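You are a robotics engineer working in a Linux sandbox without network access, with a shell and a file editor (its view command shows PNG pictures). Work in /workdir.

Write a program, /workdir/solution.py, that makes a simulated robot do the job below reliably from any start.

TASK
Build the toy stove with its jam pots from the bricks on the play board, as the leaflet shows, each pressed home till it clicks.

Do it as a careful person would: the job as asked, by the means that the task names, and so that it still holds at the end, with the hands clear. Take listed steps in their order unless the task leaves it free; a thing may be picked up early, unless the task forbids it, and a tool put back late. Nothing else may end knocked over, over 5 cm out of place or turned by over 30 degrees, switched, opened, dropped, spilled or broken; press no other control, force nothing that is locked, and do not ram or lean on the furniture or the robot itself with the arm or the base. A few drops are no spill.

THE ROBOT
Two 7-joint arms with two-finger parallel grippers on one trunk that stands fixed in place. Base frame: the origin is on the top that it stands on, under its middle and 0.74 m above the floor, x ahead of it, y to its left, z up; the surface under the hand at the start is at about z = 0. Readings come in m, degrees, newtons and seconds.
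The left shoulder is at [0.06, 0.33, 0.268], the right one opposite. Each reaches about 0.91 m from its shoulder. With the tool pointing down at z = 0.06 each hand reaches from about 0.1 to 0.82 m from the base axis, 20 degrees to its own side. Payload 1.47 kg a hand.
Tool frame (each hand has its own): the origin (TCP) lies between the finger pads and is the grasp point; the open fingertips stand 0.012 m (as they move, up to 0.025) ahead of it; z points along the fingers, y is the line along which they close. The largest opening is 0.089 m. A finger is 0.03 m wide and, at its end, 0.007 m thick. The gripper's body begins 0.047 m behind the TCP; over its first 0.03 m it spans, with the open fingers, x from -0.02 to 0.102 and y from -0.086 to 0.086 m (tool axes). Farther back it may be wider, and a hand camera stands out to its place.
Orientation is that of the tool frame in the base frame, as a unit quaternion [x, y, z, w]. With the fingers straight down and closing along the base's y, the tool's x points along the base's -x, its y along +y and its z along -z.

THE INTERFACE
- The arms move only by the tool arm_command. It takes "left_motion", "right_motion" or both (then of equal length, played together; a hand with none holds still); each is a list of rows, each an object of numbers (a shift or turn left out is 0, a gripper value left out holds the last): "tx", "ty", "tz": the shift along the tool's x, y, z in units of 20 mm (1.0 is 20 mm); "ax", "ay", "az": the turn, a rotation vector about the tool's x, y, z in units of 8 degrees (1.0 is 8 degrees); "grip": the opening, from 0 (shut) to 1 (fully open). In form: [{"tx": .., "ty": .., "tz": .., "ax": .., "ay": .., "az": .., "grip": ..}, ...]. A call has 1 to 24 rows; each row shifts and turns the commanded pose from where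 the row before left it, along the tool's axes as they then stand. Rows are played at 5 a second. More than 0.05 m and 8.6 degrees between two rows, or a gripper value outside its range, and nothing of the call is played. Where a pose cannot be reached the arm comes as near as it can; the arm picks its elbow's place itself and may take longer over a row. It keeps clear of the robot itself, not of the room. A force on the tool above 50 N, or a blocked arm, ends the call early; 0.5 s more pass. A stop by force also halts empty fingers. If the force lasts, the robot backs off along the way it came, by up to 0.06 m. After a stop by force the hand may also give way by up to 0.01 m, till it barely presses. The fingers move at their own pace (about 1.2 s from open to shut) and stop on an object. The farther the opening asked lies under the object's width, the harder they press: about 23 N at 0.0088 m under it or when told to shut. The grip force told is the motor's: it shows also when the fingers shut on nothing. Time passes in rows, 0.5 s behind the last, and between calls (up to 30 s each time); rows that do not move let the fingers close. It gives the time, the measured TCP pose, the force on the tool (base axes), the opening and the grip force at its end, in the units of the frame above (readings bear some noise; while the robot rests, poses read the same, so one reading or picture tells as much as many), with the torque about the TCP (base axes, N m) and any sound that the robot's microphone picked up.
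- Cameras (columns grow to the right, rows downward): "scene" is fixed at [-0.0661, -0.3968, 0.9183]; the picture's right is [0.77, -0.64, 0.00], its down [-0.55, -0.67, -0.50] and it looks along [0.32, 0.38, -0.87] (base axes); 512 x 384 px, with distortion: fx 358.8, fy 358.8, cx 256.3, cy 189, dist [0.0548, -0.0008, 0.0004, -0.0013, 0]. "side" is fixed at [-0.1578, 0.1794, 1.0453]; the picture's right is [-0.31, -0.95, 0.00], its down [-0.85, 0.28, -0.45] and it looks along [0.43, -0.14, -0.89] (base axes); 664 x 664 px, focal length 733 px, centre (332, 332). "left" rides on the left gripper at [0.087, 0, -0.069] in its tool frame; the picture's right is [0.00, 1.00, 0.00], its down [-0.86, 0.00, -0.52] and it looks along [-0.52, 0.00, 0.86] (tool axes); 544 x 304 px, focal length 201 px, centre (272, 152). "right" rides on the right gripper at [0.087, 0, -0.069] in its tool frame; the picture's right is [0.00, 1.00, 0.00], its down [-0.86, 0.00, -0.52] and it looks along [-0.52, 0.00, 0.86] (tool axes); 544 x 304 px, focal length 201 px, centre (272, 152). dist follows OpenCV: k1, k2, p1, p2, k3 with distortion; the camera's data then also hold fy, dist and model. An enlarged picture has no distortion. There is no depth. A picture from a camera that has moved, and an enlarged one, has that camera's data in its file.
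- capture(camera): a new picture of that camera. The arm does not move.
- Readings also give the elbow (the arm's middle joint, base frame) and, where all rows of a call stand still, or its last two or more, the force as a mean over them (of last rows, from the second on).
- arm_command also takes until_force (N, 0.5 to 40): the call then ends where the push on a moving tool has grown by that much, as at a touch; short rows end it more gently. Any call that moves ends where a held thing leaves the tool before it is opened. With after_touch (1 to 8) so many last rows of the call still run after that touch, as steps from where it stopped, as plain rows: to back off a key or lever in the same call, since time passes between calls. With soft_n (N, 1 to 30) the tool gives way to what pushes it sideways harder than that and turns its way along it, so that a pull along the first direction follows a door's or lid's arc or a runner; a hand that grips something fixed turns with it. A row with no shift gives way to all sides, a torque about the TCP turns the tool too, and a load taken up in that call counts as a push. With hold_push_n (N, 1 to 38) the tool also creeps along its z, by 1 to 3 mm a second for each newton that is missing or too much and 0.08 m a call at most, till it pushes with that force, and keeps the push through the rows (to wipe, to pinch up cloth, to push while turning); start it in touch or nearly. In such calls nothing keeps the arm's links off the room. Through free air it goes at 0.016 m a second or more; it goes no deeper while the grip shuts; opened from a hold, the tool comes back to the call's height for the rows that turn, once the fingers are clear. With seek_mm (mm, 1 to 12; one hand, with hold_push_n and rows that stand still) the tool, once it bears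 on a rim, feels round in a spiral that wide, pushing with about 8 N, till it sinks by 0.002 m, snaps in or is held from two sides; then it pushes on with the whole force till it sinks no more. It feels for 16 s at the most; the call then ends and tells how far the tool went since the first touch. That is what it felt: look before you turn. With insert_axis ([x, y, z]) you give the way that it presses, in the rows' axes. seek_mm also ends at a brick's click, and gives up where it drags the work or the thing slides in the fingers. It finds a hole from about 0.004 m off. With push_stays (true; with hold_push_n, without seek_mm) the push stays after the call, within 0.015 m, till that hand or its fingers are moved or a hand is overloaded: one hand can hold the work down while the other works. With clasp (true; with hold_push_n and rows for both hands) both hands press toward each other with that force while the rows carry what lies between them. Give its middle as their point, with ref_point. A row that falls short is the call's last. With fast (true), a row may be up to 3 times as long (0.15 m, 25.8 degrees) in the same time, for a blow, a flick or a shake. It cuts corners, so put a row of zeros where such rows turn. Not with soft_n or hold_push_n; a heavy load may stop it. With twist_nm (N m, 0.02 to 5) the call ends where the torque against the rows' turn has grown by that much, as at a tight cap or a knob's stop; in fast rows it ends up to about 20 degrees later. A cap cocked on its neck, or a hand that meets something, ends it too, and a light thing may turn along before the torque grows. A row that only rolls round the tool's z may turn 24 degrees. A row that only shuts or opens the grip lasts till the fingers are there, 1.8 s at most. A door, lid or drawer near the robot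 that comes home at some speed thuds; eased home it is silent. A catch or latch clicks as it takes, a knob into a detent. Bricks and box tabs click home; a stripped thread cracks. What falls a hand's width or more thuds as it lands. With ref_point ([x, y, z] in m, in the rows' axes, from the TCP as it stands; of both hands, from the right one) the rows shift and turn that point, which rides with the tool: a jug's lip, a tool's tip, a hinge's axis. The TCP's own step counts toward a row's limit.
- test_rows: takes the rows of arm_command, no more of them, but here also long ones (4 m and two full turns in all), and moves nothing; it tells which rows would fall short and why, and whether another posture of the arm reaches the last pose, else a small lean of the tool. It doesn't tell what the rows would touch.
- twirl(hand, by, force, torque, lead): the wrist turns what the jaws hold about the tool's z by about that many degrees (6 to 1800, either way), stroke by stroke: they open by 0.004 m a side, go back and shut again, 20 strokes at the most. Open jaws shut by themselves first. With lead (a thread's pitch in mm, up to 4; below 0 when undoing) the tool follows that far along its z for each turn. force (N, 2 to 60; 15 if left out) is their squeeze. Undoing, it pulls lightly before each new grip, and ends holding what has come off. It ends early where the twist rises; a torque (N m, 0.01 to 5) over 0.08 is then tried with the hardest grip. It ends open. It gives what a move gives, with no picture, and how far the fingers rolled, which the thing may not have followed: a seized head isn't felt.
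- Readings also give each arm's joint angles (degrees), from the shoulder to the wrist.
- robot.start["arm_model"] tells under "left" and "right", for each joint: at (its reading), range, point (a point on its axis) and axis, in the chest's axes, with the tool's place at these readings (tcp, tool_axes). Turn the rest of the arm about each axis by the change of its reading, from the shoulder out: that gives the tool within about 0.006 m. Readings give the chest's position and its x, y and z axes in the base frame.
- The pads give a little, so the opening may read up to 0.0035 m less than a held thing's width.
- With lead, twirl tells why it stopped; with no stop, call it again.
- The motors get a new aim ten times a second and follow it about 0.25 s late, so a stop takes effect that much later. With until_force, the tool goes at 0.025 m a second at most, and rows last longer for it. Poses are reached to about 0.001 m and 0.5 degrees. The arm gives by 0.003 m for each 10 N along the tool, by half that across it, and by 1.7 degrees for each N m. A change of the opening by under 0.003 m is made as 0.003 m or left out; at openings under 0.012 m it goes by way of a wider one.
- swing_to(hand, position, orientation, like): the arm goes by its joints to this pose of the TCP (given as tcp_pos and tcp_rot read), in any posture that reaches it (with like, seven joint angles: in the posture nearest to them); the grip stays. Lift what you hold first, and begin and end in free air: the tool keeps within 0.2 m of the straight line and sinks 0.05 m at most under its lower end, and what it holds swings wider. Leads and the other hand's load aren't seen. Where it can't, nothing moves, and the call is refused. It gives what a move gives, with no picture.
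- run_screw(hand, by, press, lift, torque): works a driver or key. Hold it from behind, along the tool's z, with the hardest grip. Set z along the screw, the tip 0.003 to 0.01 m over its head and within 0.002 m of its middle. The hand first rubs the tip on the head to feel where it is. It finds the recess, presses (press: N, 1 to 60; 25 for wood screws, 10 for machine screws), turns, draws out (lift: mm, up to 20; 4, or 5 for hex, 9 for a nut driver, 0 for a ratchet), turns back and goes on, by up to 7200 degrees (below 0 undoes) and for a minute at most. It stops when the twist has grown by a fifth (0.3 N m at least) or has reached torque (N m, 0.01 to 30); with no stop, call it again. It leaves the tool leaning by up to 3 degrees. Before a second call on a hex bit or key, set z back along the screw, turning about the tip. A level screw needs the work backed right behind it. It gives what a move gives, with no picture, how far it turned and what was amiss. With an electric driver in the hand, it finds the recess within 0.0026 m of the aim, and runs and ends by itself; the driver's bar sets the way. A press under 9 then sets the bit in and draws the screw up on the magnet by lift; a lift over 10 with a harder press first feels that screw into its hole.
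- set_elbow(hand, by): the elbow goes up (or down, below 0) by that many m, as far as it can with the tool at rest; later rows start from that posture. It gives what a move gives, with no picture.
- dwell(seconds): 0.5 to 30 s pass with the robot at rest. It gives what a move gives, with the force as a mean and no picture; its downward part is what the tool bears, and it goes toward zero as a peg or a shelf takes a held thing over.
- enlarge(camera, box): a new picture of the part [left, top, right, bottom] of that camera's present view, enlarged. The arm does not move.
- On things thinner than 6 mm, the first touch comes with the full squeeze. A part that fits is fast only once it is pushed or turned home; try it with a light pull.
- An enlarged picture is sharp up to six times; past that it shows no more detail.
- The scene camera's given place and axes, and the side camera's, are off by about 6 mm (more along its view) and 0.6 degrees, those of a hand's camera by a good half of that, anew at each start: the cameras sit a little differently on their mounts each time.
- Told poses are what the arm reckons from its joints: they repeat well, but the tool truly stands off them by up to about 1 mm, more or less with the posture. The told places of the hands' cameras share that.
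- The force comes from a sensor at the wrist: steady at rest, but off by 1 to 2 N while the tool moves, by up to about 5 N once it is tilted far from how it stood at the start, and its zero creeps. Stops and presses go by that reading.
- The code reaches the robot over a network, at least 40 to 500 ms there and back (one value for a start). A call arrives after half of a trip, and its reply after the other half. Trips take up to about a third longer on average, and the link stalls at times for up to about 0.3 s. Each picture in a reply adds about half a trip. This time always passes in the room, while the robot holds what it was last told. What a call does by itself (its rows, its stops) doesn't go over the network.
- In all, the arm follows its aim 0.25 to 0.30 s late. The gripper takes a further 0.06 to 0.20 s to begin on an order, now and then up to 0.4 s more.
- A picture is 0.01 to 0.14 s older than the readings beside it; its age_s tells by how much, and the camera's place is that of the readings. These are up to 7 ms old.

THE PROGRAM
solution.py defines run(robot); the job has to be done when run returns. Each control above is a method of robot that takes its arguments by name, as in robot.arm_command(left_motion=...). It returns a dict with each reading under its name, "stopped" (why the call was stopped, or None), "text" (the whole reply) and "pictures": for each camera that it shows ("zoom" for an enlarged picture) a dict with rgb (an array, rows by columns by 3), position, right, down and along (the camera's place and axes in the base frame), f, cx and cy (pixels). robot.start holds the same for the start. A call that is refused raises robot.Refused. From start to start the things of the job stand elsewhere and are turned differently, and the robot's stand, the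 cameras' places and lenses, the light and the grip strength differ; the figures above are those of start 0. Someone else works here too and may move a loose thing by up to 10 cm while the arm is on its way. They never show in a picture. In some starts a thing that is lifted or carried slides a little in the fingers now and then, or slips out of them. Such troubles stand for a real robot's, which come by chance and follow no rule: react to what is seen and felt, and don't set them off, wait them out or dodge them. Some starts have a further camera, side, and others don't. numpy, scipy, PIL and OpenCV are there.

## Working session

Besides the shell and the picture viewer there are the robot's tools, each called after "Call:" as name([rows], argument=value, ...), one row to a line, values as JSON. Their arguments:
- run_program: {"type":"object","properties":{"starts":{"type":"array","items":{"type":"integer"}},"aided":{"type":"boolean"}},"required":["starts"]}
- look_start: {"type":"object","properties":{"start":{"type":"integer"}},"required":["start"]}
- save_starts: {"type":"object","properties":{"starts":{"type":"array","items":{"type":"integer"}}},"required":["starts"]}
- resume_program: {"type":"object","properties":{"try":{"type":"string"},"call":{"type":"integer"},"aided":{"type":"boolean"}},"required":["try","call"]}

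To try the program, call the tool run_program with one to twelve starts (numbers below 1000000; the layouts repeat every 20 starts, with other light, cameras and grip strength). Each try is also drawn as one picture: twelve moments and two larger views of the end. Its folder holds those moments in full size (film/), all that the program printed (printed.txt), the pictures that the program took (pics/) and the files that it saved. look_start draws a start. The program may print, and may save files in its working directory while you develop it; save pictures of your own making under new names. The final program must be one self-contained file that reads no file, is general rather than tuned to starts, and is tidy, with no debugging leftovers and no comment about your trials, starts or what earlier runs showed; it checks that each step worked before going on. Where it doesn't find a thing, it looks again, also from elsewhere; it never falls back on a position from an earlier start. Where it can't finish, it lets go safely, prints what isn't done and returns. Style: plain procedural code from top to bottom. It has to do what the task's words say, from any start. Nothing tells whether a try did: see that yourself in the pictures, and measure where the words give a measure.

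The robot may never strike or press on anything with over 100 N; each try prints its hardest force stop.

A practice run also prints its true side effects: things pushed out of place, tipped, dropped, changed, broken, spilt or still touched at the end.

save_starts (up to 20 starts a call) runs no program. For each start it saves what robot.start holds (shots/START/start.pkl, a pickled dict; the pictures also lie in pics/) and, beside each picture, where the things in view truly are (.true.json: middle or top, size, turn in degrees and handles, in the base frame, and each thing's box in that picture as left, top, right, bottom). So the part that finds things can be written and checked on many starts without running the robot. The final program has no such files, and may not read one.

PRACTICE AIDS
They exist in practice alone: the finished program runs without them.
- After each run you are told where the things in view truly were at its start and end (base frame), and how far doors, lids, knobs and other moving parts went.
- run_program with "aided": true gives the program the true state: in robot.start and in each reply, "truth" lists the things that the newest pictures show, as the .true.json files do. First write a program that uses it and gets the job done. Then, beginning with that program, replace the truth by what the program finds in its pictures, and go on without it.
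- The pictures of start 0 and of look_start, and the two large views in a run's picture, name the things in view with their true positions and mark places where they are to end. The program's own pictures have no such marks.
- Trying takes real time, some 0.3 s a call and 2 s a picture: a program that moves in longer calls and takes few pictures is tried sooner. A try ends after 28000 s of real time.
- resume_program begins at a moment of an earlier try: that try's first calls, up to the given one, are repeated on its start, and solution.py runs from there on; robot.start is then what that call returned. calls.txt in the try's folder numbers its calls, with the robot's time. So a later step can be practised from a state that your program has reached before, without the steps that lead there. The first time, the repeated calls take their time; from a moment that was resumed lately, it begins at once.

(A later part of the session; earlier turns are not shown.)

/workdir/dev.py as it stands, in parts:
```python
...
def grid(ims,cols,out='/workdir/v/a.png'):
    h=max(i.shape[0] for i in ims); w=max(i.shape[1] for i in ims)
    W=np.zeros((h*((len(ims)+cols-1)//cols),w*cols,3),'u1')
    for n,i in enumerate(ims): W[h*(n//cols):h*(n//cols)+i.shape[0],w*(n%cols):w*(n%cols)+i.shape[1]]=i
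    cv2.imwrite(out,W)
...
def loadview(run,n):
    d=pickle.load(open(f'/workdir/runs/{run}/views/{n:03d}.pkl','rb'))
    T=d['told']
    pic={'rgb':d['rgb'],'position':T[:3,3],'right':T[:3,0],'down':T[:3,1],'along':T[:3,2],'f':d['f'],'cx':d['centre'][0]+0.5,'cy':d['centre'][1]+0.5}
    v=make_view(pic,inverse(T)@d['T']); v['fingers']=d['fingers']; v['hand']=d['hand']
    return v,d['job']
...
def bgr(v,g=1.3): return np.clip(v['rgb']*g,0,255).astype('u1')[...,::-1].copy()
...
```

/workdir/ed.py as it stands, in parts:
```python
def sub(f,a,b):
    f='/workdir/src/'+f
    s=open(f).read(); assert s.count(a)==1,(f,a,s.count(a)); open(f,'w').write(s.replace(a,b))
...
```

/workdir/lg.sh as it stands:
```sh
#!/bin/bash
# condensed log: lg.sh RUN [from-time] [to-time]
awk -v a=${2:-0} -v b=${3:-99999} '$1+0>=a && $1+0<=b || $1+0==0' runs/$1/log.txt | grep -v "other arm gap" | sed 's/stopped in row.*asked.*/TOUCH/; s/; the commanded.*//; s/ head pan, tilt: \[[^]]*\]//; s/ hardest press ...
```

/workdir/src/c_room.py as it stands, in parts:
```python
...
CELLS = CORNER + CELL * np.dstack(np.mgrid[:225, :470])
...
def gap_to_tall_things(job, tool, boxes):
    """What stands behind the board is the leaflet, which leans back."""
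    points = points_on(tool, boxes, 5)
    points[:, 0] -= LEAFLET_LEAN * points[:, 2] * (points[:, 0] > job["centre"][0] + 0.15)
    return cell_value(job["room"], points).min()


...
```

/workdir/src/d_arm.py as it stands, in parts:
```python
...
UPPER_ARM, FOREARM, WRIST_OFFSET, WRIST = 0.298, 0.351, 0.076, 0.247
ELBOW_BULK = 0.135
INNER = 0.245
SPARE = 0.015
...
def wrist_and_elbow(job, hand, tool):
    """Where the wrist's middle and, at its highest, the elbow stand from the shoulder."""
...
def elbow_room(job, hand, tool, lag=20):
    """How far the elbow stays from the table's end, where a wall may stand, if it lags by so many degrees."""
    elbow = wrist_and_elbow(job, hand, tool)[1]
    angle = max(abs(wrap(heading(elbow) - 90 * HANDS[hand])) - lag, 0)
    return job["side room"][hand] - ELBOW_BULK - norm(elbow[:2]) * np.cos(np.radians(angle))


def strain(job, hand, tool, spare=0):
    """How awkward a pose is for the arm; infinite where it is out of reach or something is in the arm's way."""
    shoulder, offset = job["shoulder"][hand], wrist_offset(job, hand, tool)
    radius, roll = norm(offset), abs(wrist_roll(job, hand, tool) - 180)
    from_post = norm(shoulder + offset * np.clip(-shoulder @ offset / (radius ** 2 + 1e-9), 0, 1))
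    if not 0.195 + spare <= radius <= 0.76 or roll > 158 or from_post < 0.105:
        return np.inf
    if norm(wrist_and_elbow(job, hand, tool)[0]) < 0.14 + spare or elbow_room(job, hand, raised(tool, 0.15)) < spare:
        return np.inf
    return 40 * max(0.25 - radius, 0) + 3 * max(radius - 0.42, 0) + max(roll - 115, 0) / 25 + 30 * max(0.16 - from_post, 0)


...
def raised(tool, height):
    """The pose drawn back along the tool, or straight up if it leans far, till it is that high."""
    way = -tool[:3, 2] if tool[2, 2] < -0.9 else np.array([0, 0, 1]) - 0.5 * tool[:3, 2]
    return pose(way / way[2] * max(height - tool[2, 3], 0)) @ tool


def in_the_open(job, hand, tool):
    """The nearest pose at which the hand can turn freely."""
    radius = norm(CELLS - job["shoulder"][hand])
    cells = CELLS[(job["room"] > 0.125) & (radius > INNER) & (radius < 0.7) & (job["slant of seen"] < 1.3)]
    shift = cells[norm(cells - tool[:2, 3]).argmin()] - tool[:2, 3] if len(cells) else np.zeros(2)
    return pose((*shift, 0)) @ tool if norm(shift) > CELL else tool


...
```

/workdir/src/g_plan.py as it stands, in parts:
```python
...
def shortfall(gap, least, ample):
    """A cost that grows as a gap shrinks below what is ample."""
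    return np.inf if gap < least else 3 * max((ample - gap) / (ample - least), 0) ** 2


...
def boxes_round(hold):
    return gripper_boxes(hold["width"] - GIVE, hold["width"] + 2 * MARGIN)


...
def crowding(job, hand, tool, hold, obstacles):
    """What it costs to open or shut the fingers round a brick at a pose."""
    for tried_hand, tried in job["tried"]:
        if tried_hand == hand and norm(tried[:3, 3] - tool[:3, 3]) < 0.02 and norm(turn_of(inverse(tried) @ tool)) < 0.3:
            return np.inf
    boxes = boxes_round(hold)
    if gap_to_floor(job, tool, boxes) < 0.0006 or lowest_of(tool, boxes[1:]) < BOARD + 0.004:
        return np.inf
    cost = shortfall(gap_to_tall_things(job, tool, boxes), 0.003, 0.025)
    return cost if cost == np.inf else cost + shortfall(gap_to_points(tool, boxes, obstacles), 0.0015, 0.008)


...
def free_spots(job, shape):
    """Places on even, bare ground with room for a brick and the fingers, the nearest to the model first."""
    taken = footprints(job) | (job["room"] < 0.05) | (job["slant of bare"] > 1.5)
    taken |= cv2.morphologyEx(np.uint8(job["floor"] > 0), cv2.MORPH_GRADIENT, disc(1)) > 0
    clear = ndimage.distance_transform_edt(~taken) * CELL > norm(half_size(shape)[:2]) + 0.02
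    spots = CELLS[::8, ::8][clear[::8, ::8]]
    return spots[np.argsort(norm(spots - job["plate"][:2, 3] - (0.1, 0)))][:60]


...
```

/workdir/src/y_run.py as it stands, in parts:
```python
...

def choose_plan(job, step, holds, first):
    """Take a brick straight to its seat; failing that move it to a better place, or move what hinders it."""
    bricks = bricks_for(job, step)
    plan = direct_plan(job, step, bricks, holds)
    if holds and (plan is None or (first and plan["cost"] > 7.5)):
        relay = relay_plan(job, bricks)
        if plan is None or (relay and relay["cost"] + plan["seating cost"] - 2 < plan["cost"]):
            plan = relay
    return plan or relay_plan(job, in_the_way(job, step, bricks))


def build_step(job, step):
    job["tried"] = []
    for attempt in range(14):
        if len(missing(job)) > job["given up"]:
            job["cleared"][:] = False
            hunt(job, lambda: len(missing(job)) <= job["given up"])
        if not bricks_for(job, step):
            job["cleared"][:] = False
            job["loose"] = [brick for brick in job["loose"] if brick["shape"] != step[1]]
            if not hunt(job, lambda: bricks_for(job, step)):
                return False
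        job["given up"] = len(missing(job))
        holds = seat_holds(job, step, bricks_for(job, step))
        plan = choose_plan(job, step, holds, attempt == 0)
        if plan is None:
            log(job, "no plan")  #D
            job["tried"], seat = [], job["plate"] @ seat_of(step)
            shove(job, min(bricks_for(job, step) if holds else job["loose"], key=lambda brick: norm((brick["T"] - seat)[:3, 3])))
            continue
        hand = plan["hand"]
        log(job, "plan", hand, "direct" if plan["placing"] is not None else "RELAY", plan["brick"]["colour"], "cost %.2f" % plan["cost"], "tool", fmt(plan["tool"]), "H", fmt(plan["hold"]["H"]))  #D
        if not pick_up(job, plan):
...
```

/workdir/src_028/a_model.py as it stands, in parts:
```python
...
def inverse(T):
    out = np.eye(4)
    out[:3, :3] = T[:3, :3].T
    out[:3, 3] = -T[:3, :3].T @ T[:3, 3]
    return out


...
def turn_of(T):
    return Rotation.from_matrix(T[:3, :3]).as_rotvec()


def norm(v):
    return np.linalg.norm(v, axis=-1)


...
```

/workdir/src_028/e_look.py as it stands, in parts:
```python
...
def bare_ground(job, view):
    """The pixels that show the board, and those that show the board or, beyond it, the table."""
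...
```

```bash
cd /workdir && cat src/a_model.py src/b_fit.py
```

```text
"""Build the toy stove with its jam pots from the loose bricks around the play board."""
from functools import lru_cache
from itertools import product

import cv2
import numpy as np
from scipy import ndimage
from scipy.optimize import least_squares
from scipy.spatial.transform import Rotation

# ---------------------------------------------------------------- the bricks and the leaflet

PITCH, TALL, FLAT = 0.016, 0.0192, 0.0064
STUD_R, HOLE_R, STUD_H, PLAY, SEAM = 0.00464, 0.0029, 0.00425, 0.00025, 0.0004
WALL, TUBE_R, PIN_R = 0.0024, (0.0048, 0.0065), (0.003,)
BOARD = 0.006

# shape: studs along its x, studs along its y, height of the body, round or not
SHAPES = {
    "base plate": (8, 6, FLAT, False),
    "2x3 brick": (3, 2, TALL, False),
    "3x3 plate": (3, 3, FLAT, False),
    "1x6 brick": (6, 1, TALL, False),
    "1x2 brick": (2, 1, TALL, False),
    "round brick": (2, 2, TALL, True),
    "round plate": (2, 2, FLAT, True),
    "small round brick": (1, 1, TALL, True),
}

# The leaflet's steps: colour, shape, first column from the left, first row from the front,
# height above the base plate's top, and the turn of the brick's long side against the plate's.
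HOB = 2 * TALL + FLAT
STEPS = (
    ("black", "2x3 brick", 3, 1, 0, 90),
    ("white", "2x3 brick", 1, 1, 0, 90),
    ("white", "2x3 brick", 5, 1, 0, 90),
    ("orange", "2x3 brick", 3, 1, TALL, 90),
    ("white", "2x3 brick", 1, 1, TALL, 90),
    ("white", "2x3 brick", 5, 1, TALL, 90),
    ("grey", "3x3 plate", 1, 1, 2 * TALL, 0),
    ("grey", "3x3 plate", 4, 1, 2 * TALL, 0),
    ("white", "1x6 brick", 1, 3, HOB, 0),
    ("purple", "round brick", 1, 1, HOB, 0),
    ("blue", "round brick", 5, 1, HOB, 0),
    ("red", "round plate", 1, 1, HOB + TALL, 0),
    ("blue", "round brick", 5, 1, HOB + TALL, 0),
    ("yellow", "1x2 brick", 3, 3, HOB + TALL, 0),
    ("black", "round plate", 5, 1, HOB + 2 * TALL, 0),
    ("red", "small round brick", 7, 0, 0, 0),
)

# ---------------------------------------------------------------- poses, as 4 x 4 matrices


def pose(position=(0, 0, 0), turn=(0, 0, 0)):
    """The pose with this position and this rotation vector (radians)."""
    T = np.eye(4)
    T[:3, :3] = cv2.Rodrigues(np.array(turn, float))[0]
    T[:3, 3] = position
    return T


def spin(axis, degrees):
    return pose(turn=np.eye(3)["xyz".index(axis)] * np.radians(degrees))


def above(T, height):
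    return pose((0, 0, height)) @ T


def inverse(T):
    out = np.eye(4)
    out[:3, :3] = T[:3, :3].T
    out[:3, 3] = -T[:3, :3].T @ T[:3, 3]
    return out


def apply(T, points):
    return np.asarray(points) @ T[:3, :3].T + T[:3, 3]


def turn_of(T):
    return Rotation.from_matrix(T[:3, :3]).as_rotvec()


def norm(v):
    return np.linalg.norm(v, axis=-1)


def wrap(degrees, period=360):
    return (degrees + period / 2) % period - period / 2


def heading(v):
    return np.degrees(np.arctan2(v[1], v[0]))


def tilt_of(T):
    return np.degrees(np.arccos(np.clip(T[2, 2], -1, 1)))


# ---------------------------------------------------------------- edge models
# A solid is (pose of its middle, half sizes, round or not). A brick's origin is the middle of its foot.


def half_size(shape):
    nx, ny, height, _ = SHAPES[shape]
    return np.array([nx * PITCH / 2 - PLAY, ny * PITCH / 2 - PLAY, height / 2])


def seat_of(step):
    """Where a step's brick belongs, in the base plate's axes."""
    _, shape, column, row, height, turn = step
    wide, deep = SHAPES[shape][1::-1] if turn else SHAPES[shape][:2]
    return pose(((column + wide / 2 - 4) * PITCH, (row + deep / 2 - 3) * PITCH, FLAT + height)) @ spin("z", turn)


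def symmetry(shape):
    """The least turn, in degrees, that leaves a brick as it was."""
    nx, ny = SHAPES[shape][:2]
    return 180 if nx != ny else 90 if nx > 1 else 15


def middle_of(shape, T):
    return apply(T, (0, 0, SHAPES[shape][2] / 2))


def stud_places(shape):
    nx, ny, height, _ = SHAPES[shape]
    return [np.array([(i - (nx - 1) / 2) * PITCH, (j - (ny - 1) / 2) * PITCH, height])
            for i in range(nx) for j in range(ny)]


def body_solid(shape, T):
    half = half_size(shape)
    return T @ pose((0, 0, half[2])), half, SHAPES[shape][3]


def solids_of(shape, T):
    stud = np.array([STUD_R, STUD_R, STUD_H / 2])
    return [body_solid(shape, T)] + [(T @ pose(p + (0, 0, STUD_H / 2)), stud, True) for p in stud_places(shape)]


def in_boxes(points, solids):
    """Which points lie within the box round any of these solids."""
    return np.any([(np.abs(apply(inverse(T), points)) < half).all(1) for T, half, _ in solids], 0)


def line_samples(a, b, step):
    a, b = np.array(a, float), np.array(b, float)
    count = max(2, int(norm(b - a) / step))
    points = a + (b - a) * ((np.arange(count) + 0.5) / count)[:, None]
    return np.hstack([points, np.tile((b - a) / norm(b - a), (count, 1))])


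def circle_samples(centre, radius, step):
    count = max(12, 4 * int(np.pi * radius / step / 2))
    angle = (np.arange(count) + 0.5) * 2 * np.pi / count
    c, s, zero = np.cos(angle), np.sin(angle), np.zeros(count)
    return np.hstack([np.asarray(centre) + radius * np.stack([c, s, zero], 1), np.stack([-s, c, zero], 1)])


def edges_of(shape, eye, step):
    """Rows of (point, direction) on a brick's edges as seen from eye, all in the brick's axes."""
    a, b, _ = half_size(shape)
    nx, ny, height, is_round = SHAPES[shape]
    foot = SEAM if eye[2] > 0 else 0

    def corners(inset, z):
        return [(x * (a - inset), y * (b - inset), z) for x, y in ((1, 1), (-1, 1), (-1, -1), (1, -1))]

    def ring(inset, z):
        if is_round:
            return [circle_samples((0, 0, z), a - inset, step)]
        return [line_samples(p, q, step) for p, q in zip(corners(inset, z), np.roll(corners(inset, z), 1, 0))]

    rows, uprights = ring(0, height) + ring(0, foot), corners(0, foot)
    if is_round:
        angles = np.arctan2(eye[1], eye[0]) + np.array([-1, 1]) * np.arccos(a / max(norm(eye[:2]), a))
        uprights = [(a * np.cos(angle), a * np.sin(angle), foot) for angle in angles if norm(eye[:2]) > 1.05 * a]
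    rows += [line_samples(p, (*p[:2], height), step) for p in uprights]
    for p in stud_places(shape):
        top = p + (0, 0, STUD_H)
        rows += [circle_samples(top, STUD_R, step), circle_samples(top, HOLE_R, step), circle_samples(p, STUD_R, step)]
    if eye[2] < 0:
        rows += ring(WALL, 0)
        for i, j in product(range(nx - 1), range(max(ny - 1, 1))):
            centre = ((i + 1 - nx / 2) * PITCH, (j + 1 - ny / 2) * PITCH * (ny > 1), 0)
            rows += [circle_samples(centre, radius, step) for radius in (TUBE_R if ny > 1 else PIN_R)]
    return np.vstack(rows)


def hidden(points, eye, solids, skin=0.00015):
    """Which points cannot be seen from eye."""
    out = np.zeros(len(points), bool)
    for T, half, is_round in solids:
        start = (points - T[:3, 3]) @ T[:3, :3]
        way = (eye - points) @ T[:3, :3] + 1e-12
        half = half - skin
        t1, t2 = (-half - start) / way, (half - start) / way
        enter, leave = np.minimum(t1, t2), np.maximum(t1, t2)
        if is_round:
            a = way[:, 0] ** 2 + way[:, 1] ** 2
            b = start[:, 0] * way[:, 0] + start[:, 1] * way[:, 1]
            root = np.sqrt(np.maximum(b * b - a * (start[:, 0] ** 2 + start[:, 1] ** 2 - half[0] ** 2), 0))
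            enter[:, 0], leave[:, 0] = (-b - root) / a, (-b + root) / a
        out |= np.maximum(enter.max(1), 0) < np.minimum(leave.min(1), 1)
    return out


def visible_edges(parts, T, eye, blockers, step):
    """The edge samples, in the model's axes, that show when a model of (shape, pose) parts stands at T."""
    eye = apply(inverse(T), eye)
    rows, solids = [], [(inverse(T) @ B, half, is_round) for B, half, is_round in blockers]
    for shape, P in parts:
        own = edges_of(shape, apply(inverse(P), eye), step)
        rows.append(np.hstack([apply(P, own[:, :3]), own[:, 3:] @ P[:3, :3].T]))
        solids += solids_of(shape, P)
    rows = np.vstack(rows)
    for solid in sorted(solids, key=lambda solid: -solid[1].prod()):
        rows = rows[~hidden(rows[:, :3], eye, [solid])]
    return rows


# ---------------------------------------------------------------- fitting models to pictures


def camera_pose(picture):
    T = np.eye(4)
    T[:3, :3] = Rotation.from_matrix(np.array([picture[k] for k in ("right", "down", "along")]).T).as_matrix()
    T[:3, 3] = picture["position"]
    return T


def gradients(image):
    smooth = cv2.GaussianBlur(image, (0, 0), 0.9)
    return cv2.Scharr(smooth, cv2.CV_32F, 1, 0) / 32, cv2.Scharr(smooth, cv2.CV_32F, 0, 1) / 32


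def make_view(picture, correction=np.eye(4)):
    """A picture with its camera's corrected pose, its field of edge directions, its gradients in linear light
    (which place an edge truly) and its tone: warmth, greenness and light."""
    told = camera_pose(picture)
    rgb = np.asarray(picture["rgb"], np.float32)
    gx, gy = gradients(np.sqrt(rgb + 6))
    xx, yy, xy = (gx * gx).sum(2), (gy * gy).sum(2), (gx * gy).sum(2)
    grain = float(np.sqrt(np.percentile(xx + yy, 35))) + 0.004
    scale = (xx + yy) * 0.5 + 0.5 * cv2.GaussianBlur(xx + yy, (0, 0), 2.0) + (2.5 * grain) ** 2
    red, green, blue = np.log(cv2.GaussianBlur(rgb, (0, 0), 1.2) + 4).transpose(2, 0, 1)
    return {"T": told @ correction, "told": told, "f": picture["f"], "size": np.array(rgb.shape[1::-1]),
            "centre": np.array([picture["cx"], picture["cy"]]) - 0.5,
            "rgb": rgb,  #D
            "field": np.dstack([(xx - yy) / scale, 2 * xy / scale]), "gradients": gradients(((rgb + 6) / 100) ** 2.2),
            "clearness": (xx + yy) / (xx + yy + (3 * grain) ** 2), "strength": (xx + yy) ** 0.25,
            "tone": np.dstack([red - blue, green - (red + blue) / 2, green])}


def project(view, points):
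    q = apply(inverse(view["T"]), points)
    return view["f"] * q[..., :2] / np.maximum(q[..., 2:], 1e-3) + view["centre"]


def in_picture(view, pixels, border=0):
    return ((pixels > border) & (pixels < view["size"] - 1 - border)).all(-1)


def on_level(view, pixels, z):
    """Where the rays through these pixels come down to height z."""
    flat = (np.asarray(pixels, float) - view["centre"]) / view["f"]
    rays = np.concatenate([flat, np.ones(flat.shape[:-1] + (1,))], -1) @ view["T"][:3, :3].T
    return view["T"][:3, 3] + rays * (z - view["T"][2, 3]) / np.minimum(rays[..., 2:], -1e-3)


def pixel_size(view, point):
    return max(apply(inverse(view["T"]), point)[2], 0.04) / view["f"]


def sample(image, pixels):
    pixels = np.asarray(pixels, np.float32)
    return cv2.remap(image, pixels[..., 0], pixels[..., 1], cv2.INTER_LINEAR, borderMode=cv2.BORDER_CONSTANT)


def project_edges(view, rows, T):
    """Pixels of the edge samples and the edges' normals in the picture."""
    pixels = project(view, apply(T, rows[:, :3]))
    along = project(view, apply(T, rows[:, :3] + 1e-4 * rows[:, 3:6])) - pixels
    along /= norm(along)[:, None] + 1e-12
    return pixels, np.stack([-along[:, 1], along[:, 0]], 1)


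def slide_search(view, rows, T, reach):
    """The best match of the edges when shifted by up to reach (m) across the view: its score and pose."""
    if len(rows) < 8:
        return 0.0, T
    pixels, normals = project_edges(view, rows, T)
    middle = apply(T, rows[:, :3].mean(0))
    size = pixel_size(view, middle)
    keep = in_picture(view, pixels, -reach / size)
    if keep.sum() < 8:
        return 0.0, T
    cells, (nx, ny) = np.round(pixels[keep]).astype(int), normals[keep].T
    low, span = cells.min(0), int(reach / size) + 1
    width, height = cells.max(0) - low + 1
    template = np.zeros((height, width, 2), np.float32)
    np.add.at(template, (cells[:, 1] - low[1], cells[:, 0] - low[0]), np.stack([nx * nx - ny * ny, 2 * nx * ny], 1))
    shift = np.array([[1, 0, span - low[0]], [0, 1, span - low[1]]], float)
    window = cv2.warpAffine(view["field"], shift, (width + 2 * span, height + 2 * span), flags=cv2.INTER_NEAREST)
    scores = cv2.GaussianBlur(cv2.matchTemplate(window, template, cv2.TM_CCORR), (0, 0), max(0.7, 0.0003 / size))
    _, best, _, place = cv2.minMaxLoc(scores)
    moved = on_level(view, project(view, middle) + np.array(place) - span, middle[2])
    return best / keep.sum(), pose(moved - middle) @ T


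def edge_offsets(view, pixels, normals, reach):
    """How far along its normal the picture's edge lies from each sample, and how clear that edge is (0 to 1)."""
    steps = np.arange(-np.ceil(2 * reach) - 1, np.ceil(2 * reach) + 2) / 2
    spots = pixels[:, None] + steps[None, :, None] * normals[:, None]
    gx, gy = (sample(gradient, spots) for gradient in view["gradients"])
    nx, ny = normals[:, None, :1], normals[:, None, 1:]
    across, along = norm(gx * nx + gy * ny), norm(gy * nx - gx * ny)
    before, here, after = across[:, :-2], across[:, 1:-1], across[:, 2:]
    peaks = (here >= before) & (here > after) & (here > 1.5 * along[:, 1:-1])
    merit = peaks * sample(view["strength"], spots[:, 1:-1]) * np.exp(-(steps[1:-1] / reach) ** 2)
    pick = np.arange(len(pixels)), merit.argmax(1)
    bend = np.minimum(before[pick] - 2 * here[pick] + after[pick], -1e-12)
    offsets = steps[1:-1][pick[1]] + np.clip(0.25 * (before[pick] - after[pick]) / bend, -0.5, 0.5)
    clear = sample(view["clearness"], spots[:, 1:-1])[pick]
    return offsets, clear * peaks[pick] * in_picture(view, pixels, 3)


def refine(views, parts, T, blockers=(), prior=None, reach=0.0012):
    """Fit a model's pose to the edges in the views. prior is (pose, spread of shift and turn in the model's axes).
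    Gives the pose and the share of the model's edges that the pictures bear out."""
    anchor, spread = prior or (T, (0.02, 0.02, 0.02, 0.5, 0.5, 0.5))
    stiff = 1 / np.array(spread) ** 2
    for stage in (1.0, 0.6, 0.35):
        models = []
        for view in views:
            size = pixel_size(view, T[:3, 3])
            step = float(np.clip(3 * size, 0.0008, 0.002))
            models.append((view, visible_edges(parts, T, view["T"][:3, 3], blockers, step), size))
        for _ in range(4):
            off = inverse(T) @ anchor
            A, b = np.diag(stiff), stiff * np.concatenate([off[:3, 3], turn_of(off)])
            good, count = 0.0, 1e-9
            for view, rows, size in models:
                if len(rows) == 0:
                    continue
                window = max(stage * reach / size, 1.5)
                pixels, normals = project_edges(view, rows, T)
                offsets, clear = edge_offsets(view, pixels, normals, window)
                M = inverse(view["T"]) @ T
                q = apply(M, rows[:, :3])
                pull = np.column_stack([normals, -(normals * q[:, :2]).sum(1) / q[:, 2]]) * view["f"] / q[:, 2:]
                pull = pull @ M[:3, :3]
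                J = np.hstack([pull, np.cross(rows[:, :3], pull)])
                weight = clear / (1 + (2.5 * offsets / window) ** 2) * (size / 0.0006) ** 2
                A += J.T @ (weight[:, None] * J)
                b += J.T @ (weight * offsets)
                good += (clear * (np.abs(offsets) < max(1.0, 0.0004 / size))).sum()
                count += in_picture(view, pixels, 3).sum()
            change = np.linalg.solve(A, b)
            T = T @ pose(change[:3], change[3:])
    return T, good / count
```

```bash
cd /workdir && python3 rep.py 030_start33 | tail -30; cat ed.py; cat simplan.py | head -60; ls runs | tail -20
```

```text
== 030_start33
 301.3 MISSING [] 16
301.3  1 black 2x3 brick: [l R 5.3] [l d 3.3] e0.4 click@13 p-0.2(q.69)
370.6  2 white 2x3 brick: [l R 2.0] [r d 5.5] short short short NOWAY [r d 5.3] short short short NOWAY [l R 2.1] [r d 6.7] short short short NOWAY [l R 2.1] [r d 5.5] short short short NOWAY [l R 2.1] [r d 5.5] short short short NOWAY [r d 6.8] short short short NOWAY [l R 2.1] [r d 5.5] short short short NOWAY [r d 5.5] short short short NOWAY [l R 2.1] touch@567.0
def sub(f,a,b):
    f='/workdir/src/'+f
    s=open(f).read(); assert s.count(a)==1,(f,a,s.count(a)); open(f,'w').write(s.replace(a,b))
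def between(f,a,b,new):
    f='/workdir/src/'+f
    s=open(f).read(); i=s.index(a); j=s.index(b,i) if b else len(s); open(f,'w').write(s[:i]+new+s[j:])
from dev import *
import dev
dev.VERBOSE=False
def desc(job,plan):
    y,lean=yaw_and_lean(plan['tool'])
    return '%s c%.1f at %s lean %.0f roll %.0f r %.2f'%(plan['hand'][0],plan['cost'],np.round(plan['tool'][:2,3],2),np.degrees(norm(lean)),wrist_roll(job,plan['hand'],plan['tool']),norm(wrist_offset(job,plan['hand'],plan['tool'])))
full='-v' in sys.argv
for run in [a for a in sys.argv[1:] if a!='-v']:
    job=pickle.load(open(run+'/job.pkl','rb')); t0=time.time(); job.setdefault('shoulder height',0.268); update_room(job); print(run,job['side room'])
    for step in STEPS:
        job['tried']=[]
        for k in range(6):
            bricks=[b for b in job['loose'] if (b['colour'],b['shape'])==step[:2]]
            t=time.time(); holds=seat_holds(job,step,bricks)
            plan=choose_plan(job,step,holds,k==0)
            if plan and plan['placing'] is not None:
                job['busy']=plan['hand']
                G=plan['placing']
                if full or plan['cost']>6.5: print('  ',step[:2],desc(job,plan),'| holds',len(holds),'place',np.round(G[:3,3]*1000,1),'yaw %.0f'%yaw_and_lean(G)[0],'%.1fs'%(time.time()-t))
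                forget(job,plan['brick']); break
            if not plan: print('  ',step[:2],'NO PLAN',len(holds),[fmt(b['T']) for b in bricks]); forget(job,bricks[0]); break
            job['busy']=plan['hand']; forget(job,plan['brick'])
            hold=dict(plan['hold'],colour=step[0]); t1=time.time()
            rest=resting_plan(job,plan['hand'],hold,step,holds)
            if not rest: print('  ',step[:2],'NO REST',desc(job,plan)); break
            T=rest['tool']@hold['H']
            print('  ',step[:2],'RELAY',desc(job,plan),'->',fmt(T),'c%.1f'%rest['cost'],'%.1fs %.1fs'%(t1-t,time.time()-t1))
            T=pose((0,0,-apply(T,surface_points(step[1]))[:,2].min()+cell_value(job['floor'],T[:3,3])))@T
            job['loose'].append({'colour':step[0],'shape':step[1],'T':T})
        job['model'].append((step[1],seat_of(step)))
    print('   time %.1f'%(time.time()-t0))
020_start20
021_start20
022_start22
022_start23
022_start24
023_start23
024_start24
025_start24
026_start24
027_start24
028_start38
029_start25
029_start30
029_start39
030_start27
030_start29
030_start30
030_start33
030_start34
030_start37
```

```bash
cd /workdir && cp -r src src_030 && cat > p.py <<'EOF'
from ed import *
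sub('d_arm.py','''    if not 0.195 + spare <= radius <= 0.76 or roll > 158 or from_post < 0.105:
        return np.inf
    if norm(wrist_and_elbow(job, hand, tool)[0]) < 0.14 + spare or elbow_room(job, hand, raised(tool, 0.15)) < spare:
        return np.inf
''','''    if radius < 0.195 + spare or roll > 158 or from_post < 0.105:
        return np.inf
    lifted = raised(tool, 0.16)
    spans = [norm(wrist_and_elbow(job, hand, T)[0]) for T in (tool, lifted)]
    if min(spans) < 0.14 + spare or max(spans) > LONGEST - spare or elbow_room(job, hand, lifted) < spare:
        return np.inf
''')
sub('d_arm.py','''ELBOW_BULK = 0.135
''','''LONGEST = UPPER_ARM + FOREARM - 0.01
ELBOW_BULK = 0.135
''')
sub('d_arm.py','(radius < 0.7)','(radius < 0.66)')
EOF
python3 p.py; grep -n "raised(tool, 0.1" src/*.py; W=200 ./lg.sh 030_start33 360 470 | grep -v "elbow\|picture" | cut -c1-210 | head -70
```

```text
src/d_arm.py:70:    lifted = raised(tool, 0.16)
 361.7 > l 5 {'hold_push_n': 13} [278.6 259.2 45.1] yaw -178.2 lean 0.3 F [-0.9, 1.3, 11.5] w 31.6 28 heard: click
 363.6 > l 5 {'hold_push_n': 18} [278.7 259.1 44.8] yaw -178.3 lean 0.3 F [-0.9, -0.5, 14.9] w 31.6 28
 365.5 > l 5 {'hold_push_n': 9} [278.6 259.2 44.7] yaw -178.2 lean 0.2 F [-0.1, -1.6, 10.3] w 31.6 28
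 366.9 > l 2 [278.2 259.4 44.7] yaw -178.2 lean 0.4 F [-1.1, -0.1, 5.0] w 31.6 28
 366.9 after True [-0.5 0.2 -0.5] [ 0.3 0.4 -0.1]
 369.1 > l 1 [278.1 259.4 44.6] yaw -178.2 lean 0.3 F [-0.1, -0.5, -0.6] w 39.6 0
 370.6 > l 3 [277.4 259.8 92.6] yaw -178.2 lean 1.1 F [0.0, -0.2, -0.3] w 39.6 0
 370.6 plate [278.5 259.5 6. ] [ 0. -0.1 -88.1] q 0.85 outline 0.000
 370.6 proud [-0. 0. -0.2] [ 0. -0.1 0. ] q 0.69
 370.6 STEP 2 ('white', '2x3 brick', 1, 1, 0, 90)
 370.6 plan left RELAY white cost 2.00 tool [131.8 638.1 32.7] [180. 0. 22.6] H [ 0. 0. 32.7] [180. 0. -0.]
 377.4 > l 13 [132.8 638.6 92. ] yaw -157.3 lean 0.2 F [0.0, -0.1, -0.3] w 39.6 0
 378.8 lifted [0.006 0.315 0.56 ] off 0.049 [-46. -18. -33. 158. -15. 39. -43.]
 378.8 found white 2x3 brick [131.3 639.1 0. ] [ 0. 0. 22.7] raw z 0.6 m 0.33 [ 0.14 0.23 -0.02 -0.83]
 378.8 again [-0.1 1.1 0. ] [0. 0. 0.2]
 381.4 > l 2 [131.2 639.5 72.9] yaw -156.9 lean 0.4 F [0.1, -0.3, -0.6] w 39.6 0
 384.3 > l 10 {'until_force': 6} [131.9 639. 32.1] yaw -157.5 lean 0.2 F [0.1, -0.5, -0.5] w 39.6 0
 386.0 > l 1 [131.9 639. 32.2] yaw -157.5 lean 0.2 F [-0.1, -0.4, -0.2] w 31.6 28
 387.5 > l 2 [131.9 639. 62.6] yaw -157.5 lean 0.1 F [0.1, -0.2, -0.7] w 31.6 28
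 389.1 > l 3 [131.8 638.6 130.7] yaw -157.6 lean 0.2 F [0.0, -0.1, -0.7] w 31.6 28
 389.1 hold [-0.4 -0.3 -0.5] [-0.2 0. -0.2] q 0.84 H [-1. -0.1 32.6] [180. -0.1 -0. ]
 395.0 > l 19 [398.1 347.8 63.8] yaw 89.8 lean 0.1 F [-0.2, -0.5, -0.7] w 31.6 28
 395.0 hold [-0. -0. 0.1] [ 0.2 -0.3 0. ] q 0.89 H [-1.1 -0.1 32.5] [-179.8 0.2 -0. ]
 398.0 > l 7 {'until_force': 6} [398.6 346.2 38.8] yaw 90.0 lean 0.4 F [0.1, -0.1, -0.4] w 31.6 28
 399.8 > l 1 [398.5 346.2 38.8] yaw 90.0 lean 0.4 F [-0.1, -0.4, -0.6] w 39.6 0
 401.4 > l 3 [398. 346.2 98.4] yaw 90.0 lean 0.3 F [-0.1, -0.2, -0.5] w 39.6 0
 401.4 found white 2x3 brick [398.6 347.5 6. ] [ 0. 0. -90.1] raw z 6.0 m 0.40 [ 0.12 0.14 -0.01 -0.28]
 401.4 plan right direct white cost 5.50 tool [401.1 347.5 37.4] [180. 0. -0.1] H [-2.5 -0. 31.4] [180. 0. 90.]
 408.5 > l 21 [300.1 599.6 250.5] yaw -131.5 lean 0.2 F [0.0, -0.5, -0.4] w 39.6 0
 408.5 test_rows: right hand would fall short: row 7.. (row 7: the arm is stretched; short by 0.043 m and 5.0 degrees; no clear posture reaches the last pose from here; it does with the tool turned by
 408.5 test_rows: right hand would fall short: row 7.. (row 7: the arm is stretched; short by 0.038 m and 0.0 degrees; no clear posture reaches the last pose from here; it does with the tool turned by
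 408.5 test_rows: right hand would fall short: row 7.. (row 7: the arm is stretched; short by 0.048 m and 6.0 degrees; no clear posture reaches the last pose from here; it does with the tool turned by
 408.5 no way to [401.1 347.5 97.4] [180. 0. -0.1]
 408.5 plan right direct white cost 5.37 tool [396.1 347.5 37.4] [-180. 0. 179.9] H [-2.5 0. 31.4] [180. 0. -90.]
 408.5 test_rows: right hand would fall short: row 7.. (row 7: the arm is stretched; short by 0.041 m and 11.0 degrees; no clear posture reaches the last pose from here; it does with the tool turned b
 408.5 test_rows: right hand would fall short: row 7.. (row 7: the arm is stretched; short by 0.036 m and 0.0 degrees; no clear posture reaches the last pose from here; it does with the tool turned by
 408.5 test_rows: right hand would fall short: row 7.. (row 7: the arm is stretched; short by 0.046 m and 13.0 degrees; no clear posture reaches the last pose from here; it does with the tool turned b
 408.5 no way to [396.1 347.5 97.4] [-180. 0. 179.9]
 408.5 plan left RELAY white cost 2.10 tool [398.6 347.5 38.7] [180. 0. 89.9] H [ 0. 0. 32.7] [180. 0. 180.]
 416.4 > l 11 [398.5 346.7 99.1] yaw -90.2 lean 0.2 F [0.0, -0.3, -0.3] w 39.6 0
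 416.4 found white 2x3 brick [398.5 348. 6. ] [ 0. 0. -90.2] raw z 6.4 m 0.38 [ 0.13 0.15 -0.01 -0.58]
 416.4 again [-0.5 -0. 0. ] [ 0. 0. -0.1]
 419.0 > l 2 [397.9 347.6 79.1] yaw -90.2 lean 0.3 F [0.1, -0.1, -0.5] w 39.6 0
 421.9 > l 10 {'until_force': 6} [399.4 348.5 39. ] yaw -90.2 lean 0.3 F [-0.1, -0.2, -0.4] w 39.6 0
 423.7 > l 1 [399.3 348.5 39.1] yaw -90.2 lean 0.3 F [0.0, -0.1, -0.6] w 31.6 28
 425.1 > l 2 [398.9 348.7 68.6] yaw -90.2 lean 0.1 F [-0.1, 0.0, -0.5] w 31.6 28
 426.6 > l 3 [399.4 348.5 129.8] yaw -90.2 lean 0.1 F [0.2, -0.3, -0.5] w 31.6 28
 426.6 hold [-0.2 1.2 0.4] [ 0.2 -0. 0.1] q 0.84 H [-0.4 0.5 32.6] [-179.6 0.3 180. ]
 433.1 > l 22 [397.7 347.7 63.3] yaw 120.1 lean 0.7 F [0.1, 0.1, -0.6] w 31.6 28
 433.1 hold [ 0.3 -0.8 -0.3] [-0.1 0.3 0.2] q 0.86 H [-0.7 -0.3 33. ] [-179.7 0. 179.8]
 436.1 > l 7 {'until_force': 6} [398.2 348. 39.1] yaw 119.7 lean 0.4 F [-0.6, -0.3, 1.0] w 31.6 28
 437.6 > l 1 [398.3 347.9 39. ] yaw 119.7 lean 0.4 F [0.0, -0.2, -0.4] w 39.6 0
 439.1 > l 3 [397.9 346.9 98.6] yaw 119.6 lean 0.1 F [0.2, -0.2, -0.4] w 39.6 0
 439.1 found white 2x3 brick [398.3 348.3 6. ] [ 0. 0. 119.8] raw z 6.0 m 0.29 [ 0.12 0.14 -0.01 -0.42]
 439.1 plan right direct white cost 6.76 tool [396.1 347.1 37.4] [ 180. 0. -150.2] H [-2.5 0. 31.4] [180. 0. 90.]
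 445.1 > l 16 [299.9 600.4 250.4] yaw -131.8 lean 0.3 F [-0.1, -0.2, -0.5] w 39.6 0
 445.1 test_rows: right hand would fall short: row 7.. (row 7: the arm is stretched; short by 0.041 m and 13.0 degrees; no clear posture reaches the last pose from here; it does with the tool turned b
 445.1 test_rows: right hand would fall short: row 7.. (row 7: the arm is stretched; short by 0.036 m and 0.0 degrees; no clear posture reaches the last pose from here; it does with the tool turned by
 445.1 test_rows: right hand would fall short: row 7.. (row 7: the arm is stretched; short by 0.046 m and 16.0 degrees; no clear posture reaches the last pose from here; it does with the tool turned b
 445.1 no way to [396.1 347.1 97.4] [ 180. 0. -150.2]
 445.1 plan left RELAY white cost 2.10 tool [398.3 348.3 38.7] [180. 0. -60.2] H [ 0. 0. 32.7] [180. 0. 180.]
 452.9 > l 16 [399.1 348.3 99. ] yaw 120.3 lean 0.4 F [-0.1, -0.2, -0.2] w 39.6 0
 452.9 found white 2x3 brick [398.1 348.4 6. ] [ 0. 0. 119.8] raw z 6.4 m 0.35 [ 0.12 0.14 -0.01 -0.41]
 452.9 again [0.2 0.1 0. ] [ 0. 0. -0.]
 455.5 > l 2 [397.5 349. 78.1] yaw 119.8 lean 0.2 F [-0.1, 0.0, -0.4] w 39.6 0
 458.5 > l 10 {'until_force': 6} [398.5 347.7 38.9] yaw 119.8 lean 0.3 F [0.1, -0.1, -0.4] w 39.6 0
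 460.2 > l 1 [398.4 347.8 38.8] yaw 119.8 lean 0.3 F [0.3, -0.1, -0.5] w 31.6 28
 461.5 > l 2 [398.5 348.3 68.5] yaw 119.8 lean 0.3 F [0.0, -0.1, -0.6] w 31.6 28
 463.0 > l 3 [398.5 348.4 130.3] yaw 119.8 lean 0.3 F [0.4, -0.3, -0.6] w 31.6 27
 463.0 hold [-0. -0.3 0.1] [-0.2 0.1 -0.1] q 0.89 H [-0.9 -0.3 32.8] [ 179.8 0.1 -179.8]
```

```bash
cd /workdir && cat > p.py <<'EOF'
from ed import *
sub('g_plan.py','''    for tried_hand, tried in job["tried"]:
        if tried_hand == hand and norm(tried[:3, 3] - tool[:3, 3]) < 0.02 and norm(turn_of(inverse(tried) @ tool)) < 0.3:
            return np.inf
    boxes = boxes_round(hold)
''','''    failures = [inverse(tried) @ tool for by, tried in job["tried"] if by == hand and norm((tried - tool)[:3, 3]) < 0.03]
    if any(norm(turn_of(change)) < 0.3 for change in failures):
        return np.inf
    boxes = boxes_round(hold)
''')
sub('g_plan.py','''    cost = shortfall(gap_to_tall_things(job, tool, boxes), 0.003, 0.025)
    return cost if''','''    cost = 2 * len(failures) + shortfall(gap_to_tall_things(job, tool, boxes), 0.003, 0.025)
    return cost if''')
sub('g_plan.py','''    spots = CELLS[::8, ::8][clear[::8, ::8]]
''','''    for _, tried in job["tried"]:
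        clear &= norm(CELLS - tried[:2, 3]) > 0.05
    spots = CELLS[::8, ::8][clear[::8, ::8]]
''')
sub('y_run.py','''def choose_plan(job, step, holds, first):
    """Take a brick straight to its seat; failing that move it to a better place, or move what hinders it."""''','''def choose_plan(job, step, holds, choosy):
    """Take a brick straight to its seat; failing that, or if choosy and that is awkward, move it to a better place;
    failing that move what hinders it."""''')
sub('y_run.py','(first and plan["cost"] > 7.5)','(choosy and plan["cost"] > 7.5)')
sub('y_run.py','''    job["tried"] = []
    for attempt in range(14):
''','''    job["tried"], taken = [], False
    for _ in range(14):
''')
sub('y_run.py','holds, attempt == 0)','holds, not taken)')
sub('y_run.py','''            continue
        if plan["placing"] is not None and fit_on''','''            continue
        taken = True
        if plan["placing"] is not None and fit_on''')
EOF
python3 p.py; ./build.sh; cat dev.py; cat show.py; python3 simplan.py runs/030_start33 runs/030_start27
```

```text
2246 solution.py
import json,glob,numpy as np,cv2,time,sys,re
for _f in sorted(glob.glob('/workdir/src/*.py')): exec(compile(open(_f).read(),_f,'exec'))
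def loadpic(f):
    p=json.load(open(f[:-4]+'.json')); p={k:(np.array(v) if isinstance(v,list) else v) for k,v in p.items()}
    p['rgb']=cv2.imread(f)[...,::-1].copy(); return p
def draw(view,parts,T,blockers=(),k=2,img=None,col=(0,255,255)):
    if img is None: img=cv2.resize(np.clip(view['rgb']*1.4,0,255).astype('u1')[...,::-1],None,fx=k,fy=k,interpolation=cv2.INTER_CUBIC)
    rows=visible_edges(parts,T,view['T'][:3,3],blockers,max(0.0008,2*pixel_size(view,T[:3,3])))
    px,_=project_edges(view,rows,T)
    for p in ((px+0.5)*k-0.5): cv2.circle(img,(int(round(p[0])),int(round(p[1]))),0 if k<2 else 1,col,-1)
    return img
def grid(ims,cols,out='/workdir/v/a.png'):
    h=max(i.shape[0] for i in ims); w=max(i.shape[1] for i in ims)
    W=np.zeros((h*((len(ims)+cols-1)//cols),w*cols,3),'u1')
    for n,i in enumerate(ims): W[h*(n//cols):h*(n//cols)+i.shape[0],w*(n%cols):w*(n%cols)+i.shape[1]]=i
    cv2.imwrite(out,W)
def fmt(T):
    return '%s rv %s'%(np.round(T[:3,3]*1000,2),np.round(Rotation.from_matrix(T[:3,:3]).as_euler('xyz',degrees=True),2))
np.set_printoptions(suppress=True,linewidth=200)
import pickle
def loadview(run,n):
    d=pickle.load(open(f'/workdir/runs/{run}/views/{n:03d}.pkl','rb'))
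    T=d['told']
    pic={'rgb':d['rgb'],'position':T[:3,3],'right':T[:3,0],'down':T[:3,1],'along':T[:3,2],'f':d['f'],'cx':d['centre'][0]+0.5,'cy':d['centre'][1]+0.5}
    v=make_view(pic,inverse(T)@d['T']); v['fingers']=d['fingers']; v['hand']=d['hand']
    return v,d['job']
def log(job,*a):
    if VERBOSE: print(*a)
VERBOSE=True
def bgr(v,g=1.3): return np.clip(v['rgb']*g,0,255).astype('u1')[...,::-1].copy()
def heat(x,a,b): return cv2.applyColorMap(np.clip((x-a)/(b-a)*255,0,255).astype('u1'),cv2.COLORMAP_TURBO)
from dev import *
ims=[]
for a in sys.argv[1:]:
    run,ns=a.split(':')
    for n in ns.split(','):
        v,j=loadview(run,int(n)); im=bgr(v); cv2.putText(im,n,(4,16),0,0.6,(0,255,255),2); ims.append(im)
grid(ims,2 if len(ims)<7 else 3)
runs/030_start33 {'left': np.float64(0.6460000000000001), 'right': np.float64(0.518)}
   ('black', '2x3 brick') RELAY l c5.3 at [0.13 0.44] lean 24 roll 197 r 0.22 -> [398. 188.   6.] rv [ 0. -0. 60.] c0.3 0.6s 0.2s
   ('white', '2x3 brick') RELAY l c2.0 at [0.13 0.64] lean 0 roll 126 r 0.32 -> [398. 188.   6.] rv [   0.    0. -120.] c0.4 1.9s 0.2s
   ('white', '2x3 brick') RELAY l c2.2 at [0.16 0.56] lean 0 roll 77 r 0.25 -> [398. 188.   6.] rv [  0.   0. -30.] c0.4 1.0s 0.2s
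   ('white', '2x3 brick') RELAY l c6.5 at [0.51 0.44] lean 23 roll 185 r 0.36 -> [398. 188.   6.] rv [0. 0. 0.] c0.3 0.8s 0.2s
   ('black', 'round plate') RELAY r c7.0 at [ 0.24 -0.15] lean 24 roll 218 r 0.32 -> [398. 220.   6.] rv [  0.  -0. -90.] c0.7 1.1s 0.2s
   time 13.7
runs/030_start27 {'left': np.float64(0.6020000000000001), 'right': np.float64(0.526)}
   ('black', '2x3 brick') RELAY l c2.1 at [0.26 0.65] lean 0 roll 141 r 0.38 -> [398. 252.   6.] rv [   0.    0. -120.] c0.1 0.7s 0.2s
   ('white', '2x3 brick') RELAY l c2.1 at [0.37 0.39] lean 0 roll 68 r 0.31 -> [398. 252.   6.] rv [ 0.  0. 60.] c0.1 2.2s 0.2s
   ('orange', '2x3 brick') RELAY l c5.5 at [0.5  0.34] lean 6 roll 30 r 0.43 -> [398. 252.   6.] rv [  0.   0. 150.] c0.1 0.9s 0.2s
   ('white', '2x3 brick') RELAY l c2.3 at [0.24 0.49] lean 0 roll 73 r 0.24 -> [398. 252.   6.] rv [ 0.  0. 60.] c0.1 1.2s 0.2s
   ('grey', '3x3 plate') r c6.7 at [0.3  0.14] lean 0 roll 124 r 0.53 | holds 16 place [-0.   0.  24.7] yaw -0 0.1s
   ('white', '1x6 brick') RELAY r c4.3 at [0.11 0.15] lean 24 roll 75 r 0.45 -> [398. 252.   6.] rv [  0.   0. 120.] c0.7 0.3s 0.1s
   ('red', 'round plate') RELAY r c9.4 at [0.08 0.05] lean 24 roll 135 r 0.44 -> [398. 252.   6.] rv [  0.  -0. -90.] c0.7 0.5s 0.2s
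   ('yellow', '1x2 brick') l c7.0 at [0.18 0.49] lean 10 roll 165 r 0.24 | holds 20 place [ 0.  11.8 35. ] yaw -90 0.2s
   ('black', 'round plate') RELAY r c6.3 at [ 0.1  -0.05] lean 12 roll 69 r 0.26 -> [398. 220.   6.] rv [-0. -0.  0.] c0.8 0.9s 0.2s
   time 15.6
```

```bash
cd /workdir && grep -n "picture 5[0-9] \|picture 49 " runs/030_start33/log.txt; cat > t6.py <<'EOF'
from dev import *
J=pickle.load(open('runs/030_start33/job.pkl','rb'))
ims=[]
for n in (50,53,54):
    v,j=loadview('030_start33',n); job=dict(J,**j)
    on_board,bare=bare_ground(job,v)
    ims+= [bgr(v), cv2.cvtColor(np.uint8(bare)*200+np.uint8(on_board)*55,cv2.COLOR_GRAY2BGR)]
    print(job['tones'][v['hand']], np.median(v['tone'][:40].reshape(-1,3),0))
grid(ims,2)
EOF
python3 t6.py
```

```text
321: 370.6     picture 49 left zoom 2.1
329: 378.8     picture 50 left zoom 2.8
337: 389.1     picture 51 left zoom 2.4
341: 395.0     picture 52 left zoom 2.4
346: 401.4     picture 53 left zoom 2.8
363: 416.4     picture 54 left zoom 2.8
371: 426.6     picture 55 left zoom 2.4
375: 433.1     picture 56 left zoom 2.4
380: 439.1     picture 57 left zoom 2.8
392: 452.9     picture 58 left zoom 2.8
400: 463.0     picture 59 left zoom 2.4
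(array([-0.1434102 ,  0.02878714,  5.0443892 ], dtype=float32), array([0.41955423, 0.07726765, 4.9516325 ], dtype=float32)) [0.5070547  0.07216549 4.27965   ]
(array([-0.1434102 ,  0.02878714,  5.0443892 ], dtype=float32), array([0.41955423, 0.07726765, 4.9516325 ], dtype=float32)) [-0.10493302  0.03741455  4.7422123 ]
(array([-0.1434102 ,  0.02878714,  5.0443892 ], dtype=float32), array([0.41955423, 0.07726765, 4.9516325 ], dtype=float32)) [0.04079604 0.04348755 4.187315  ]
```

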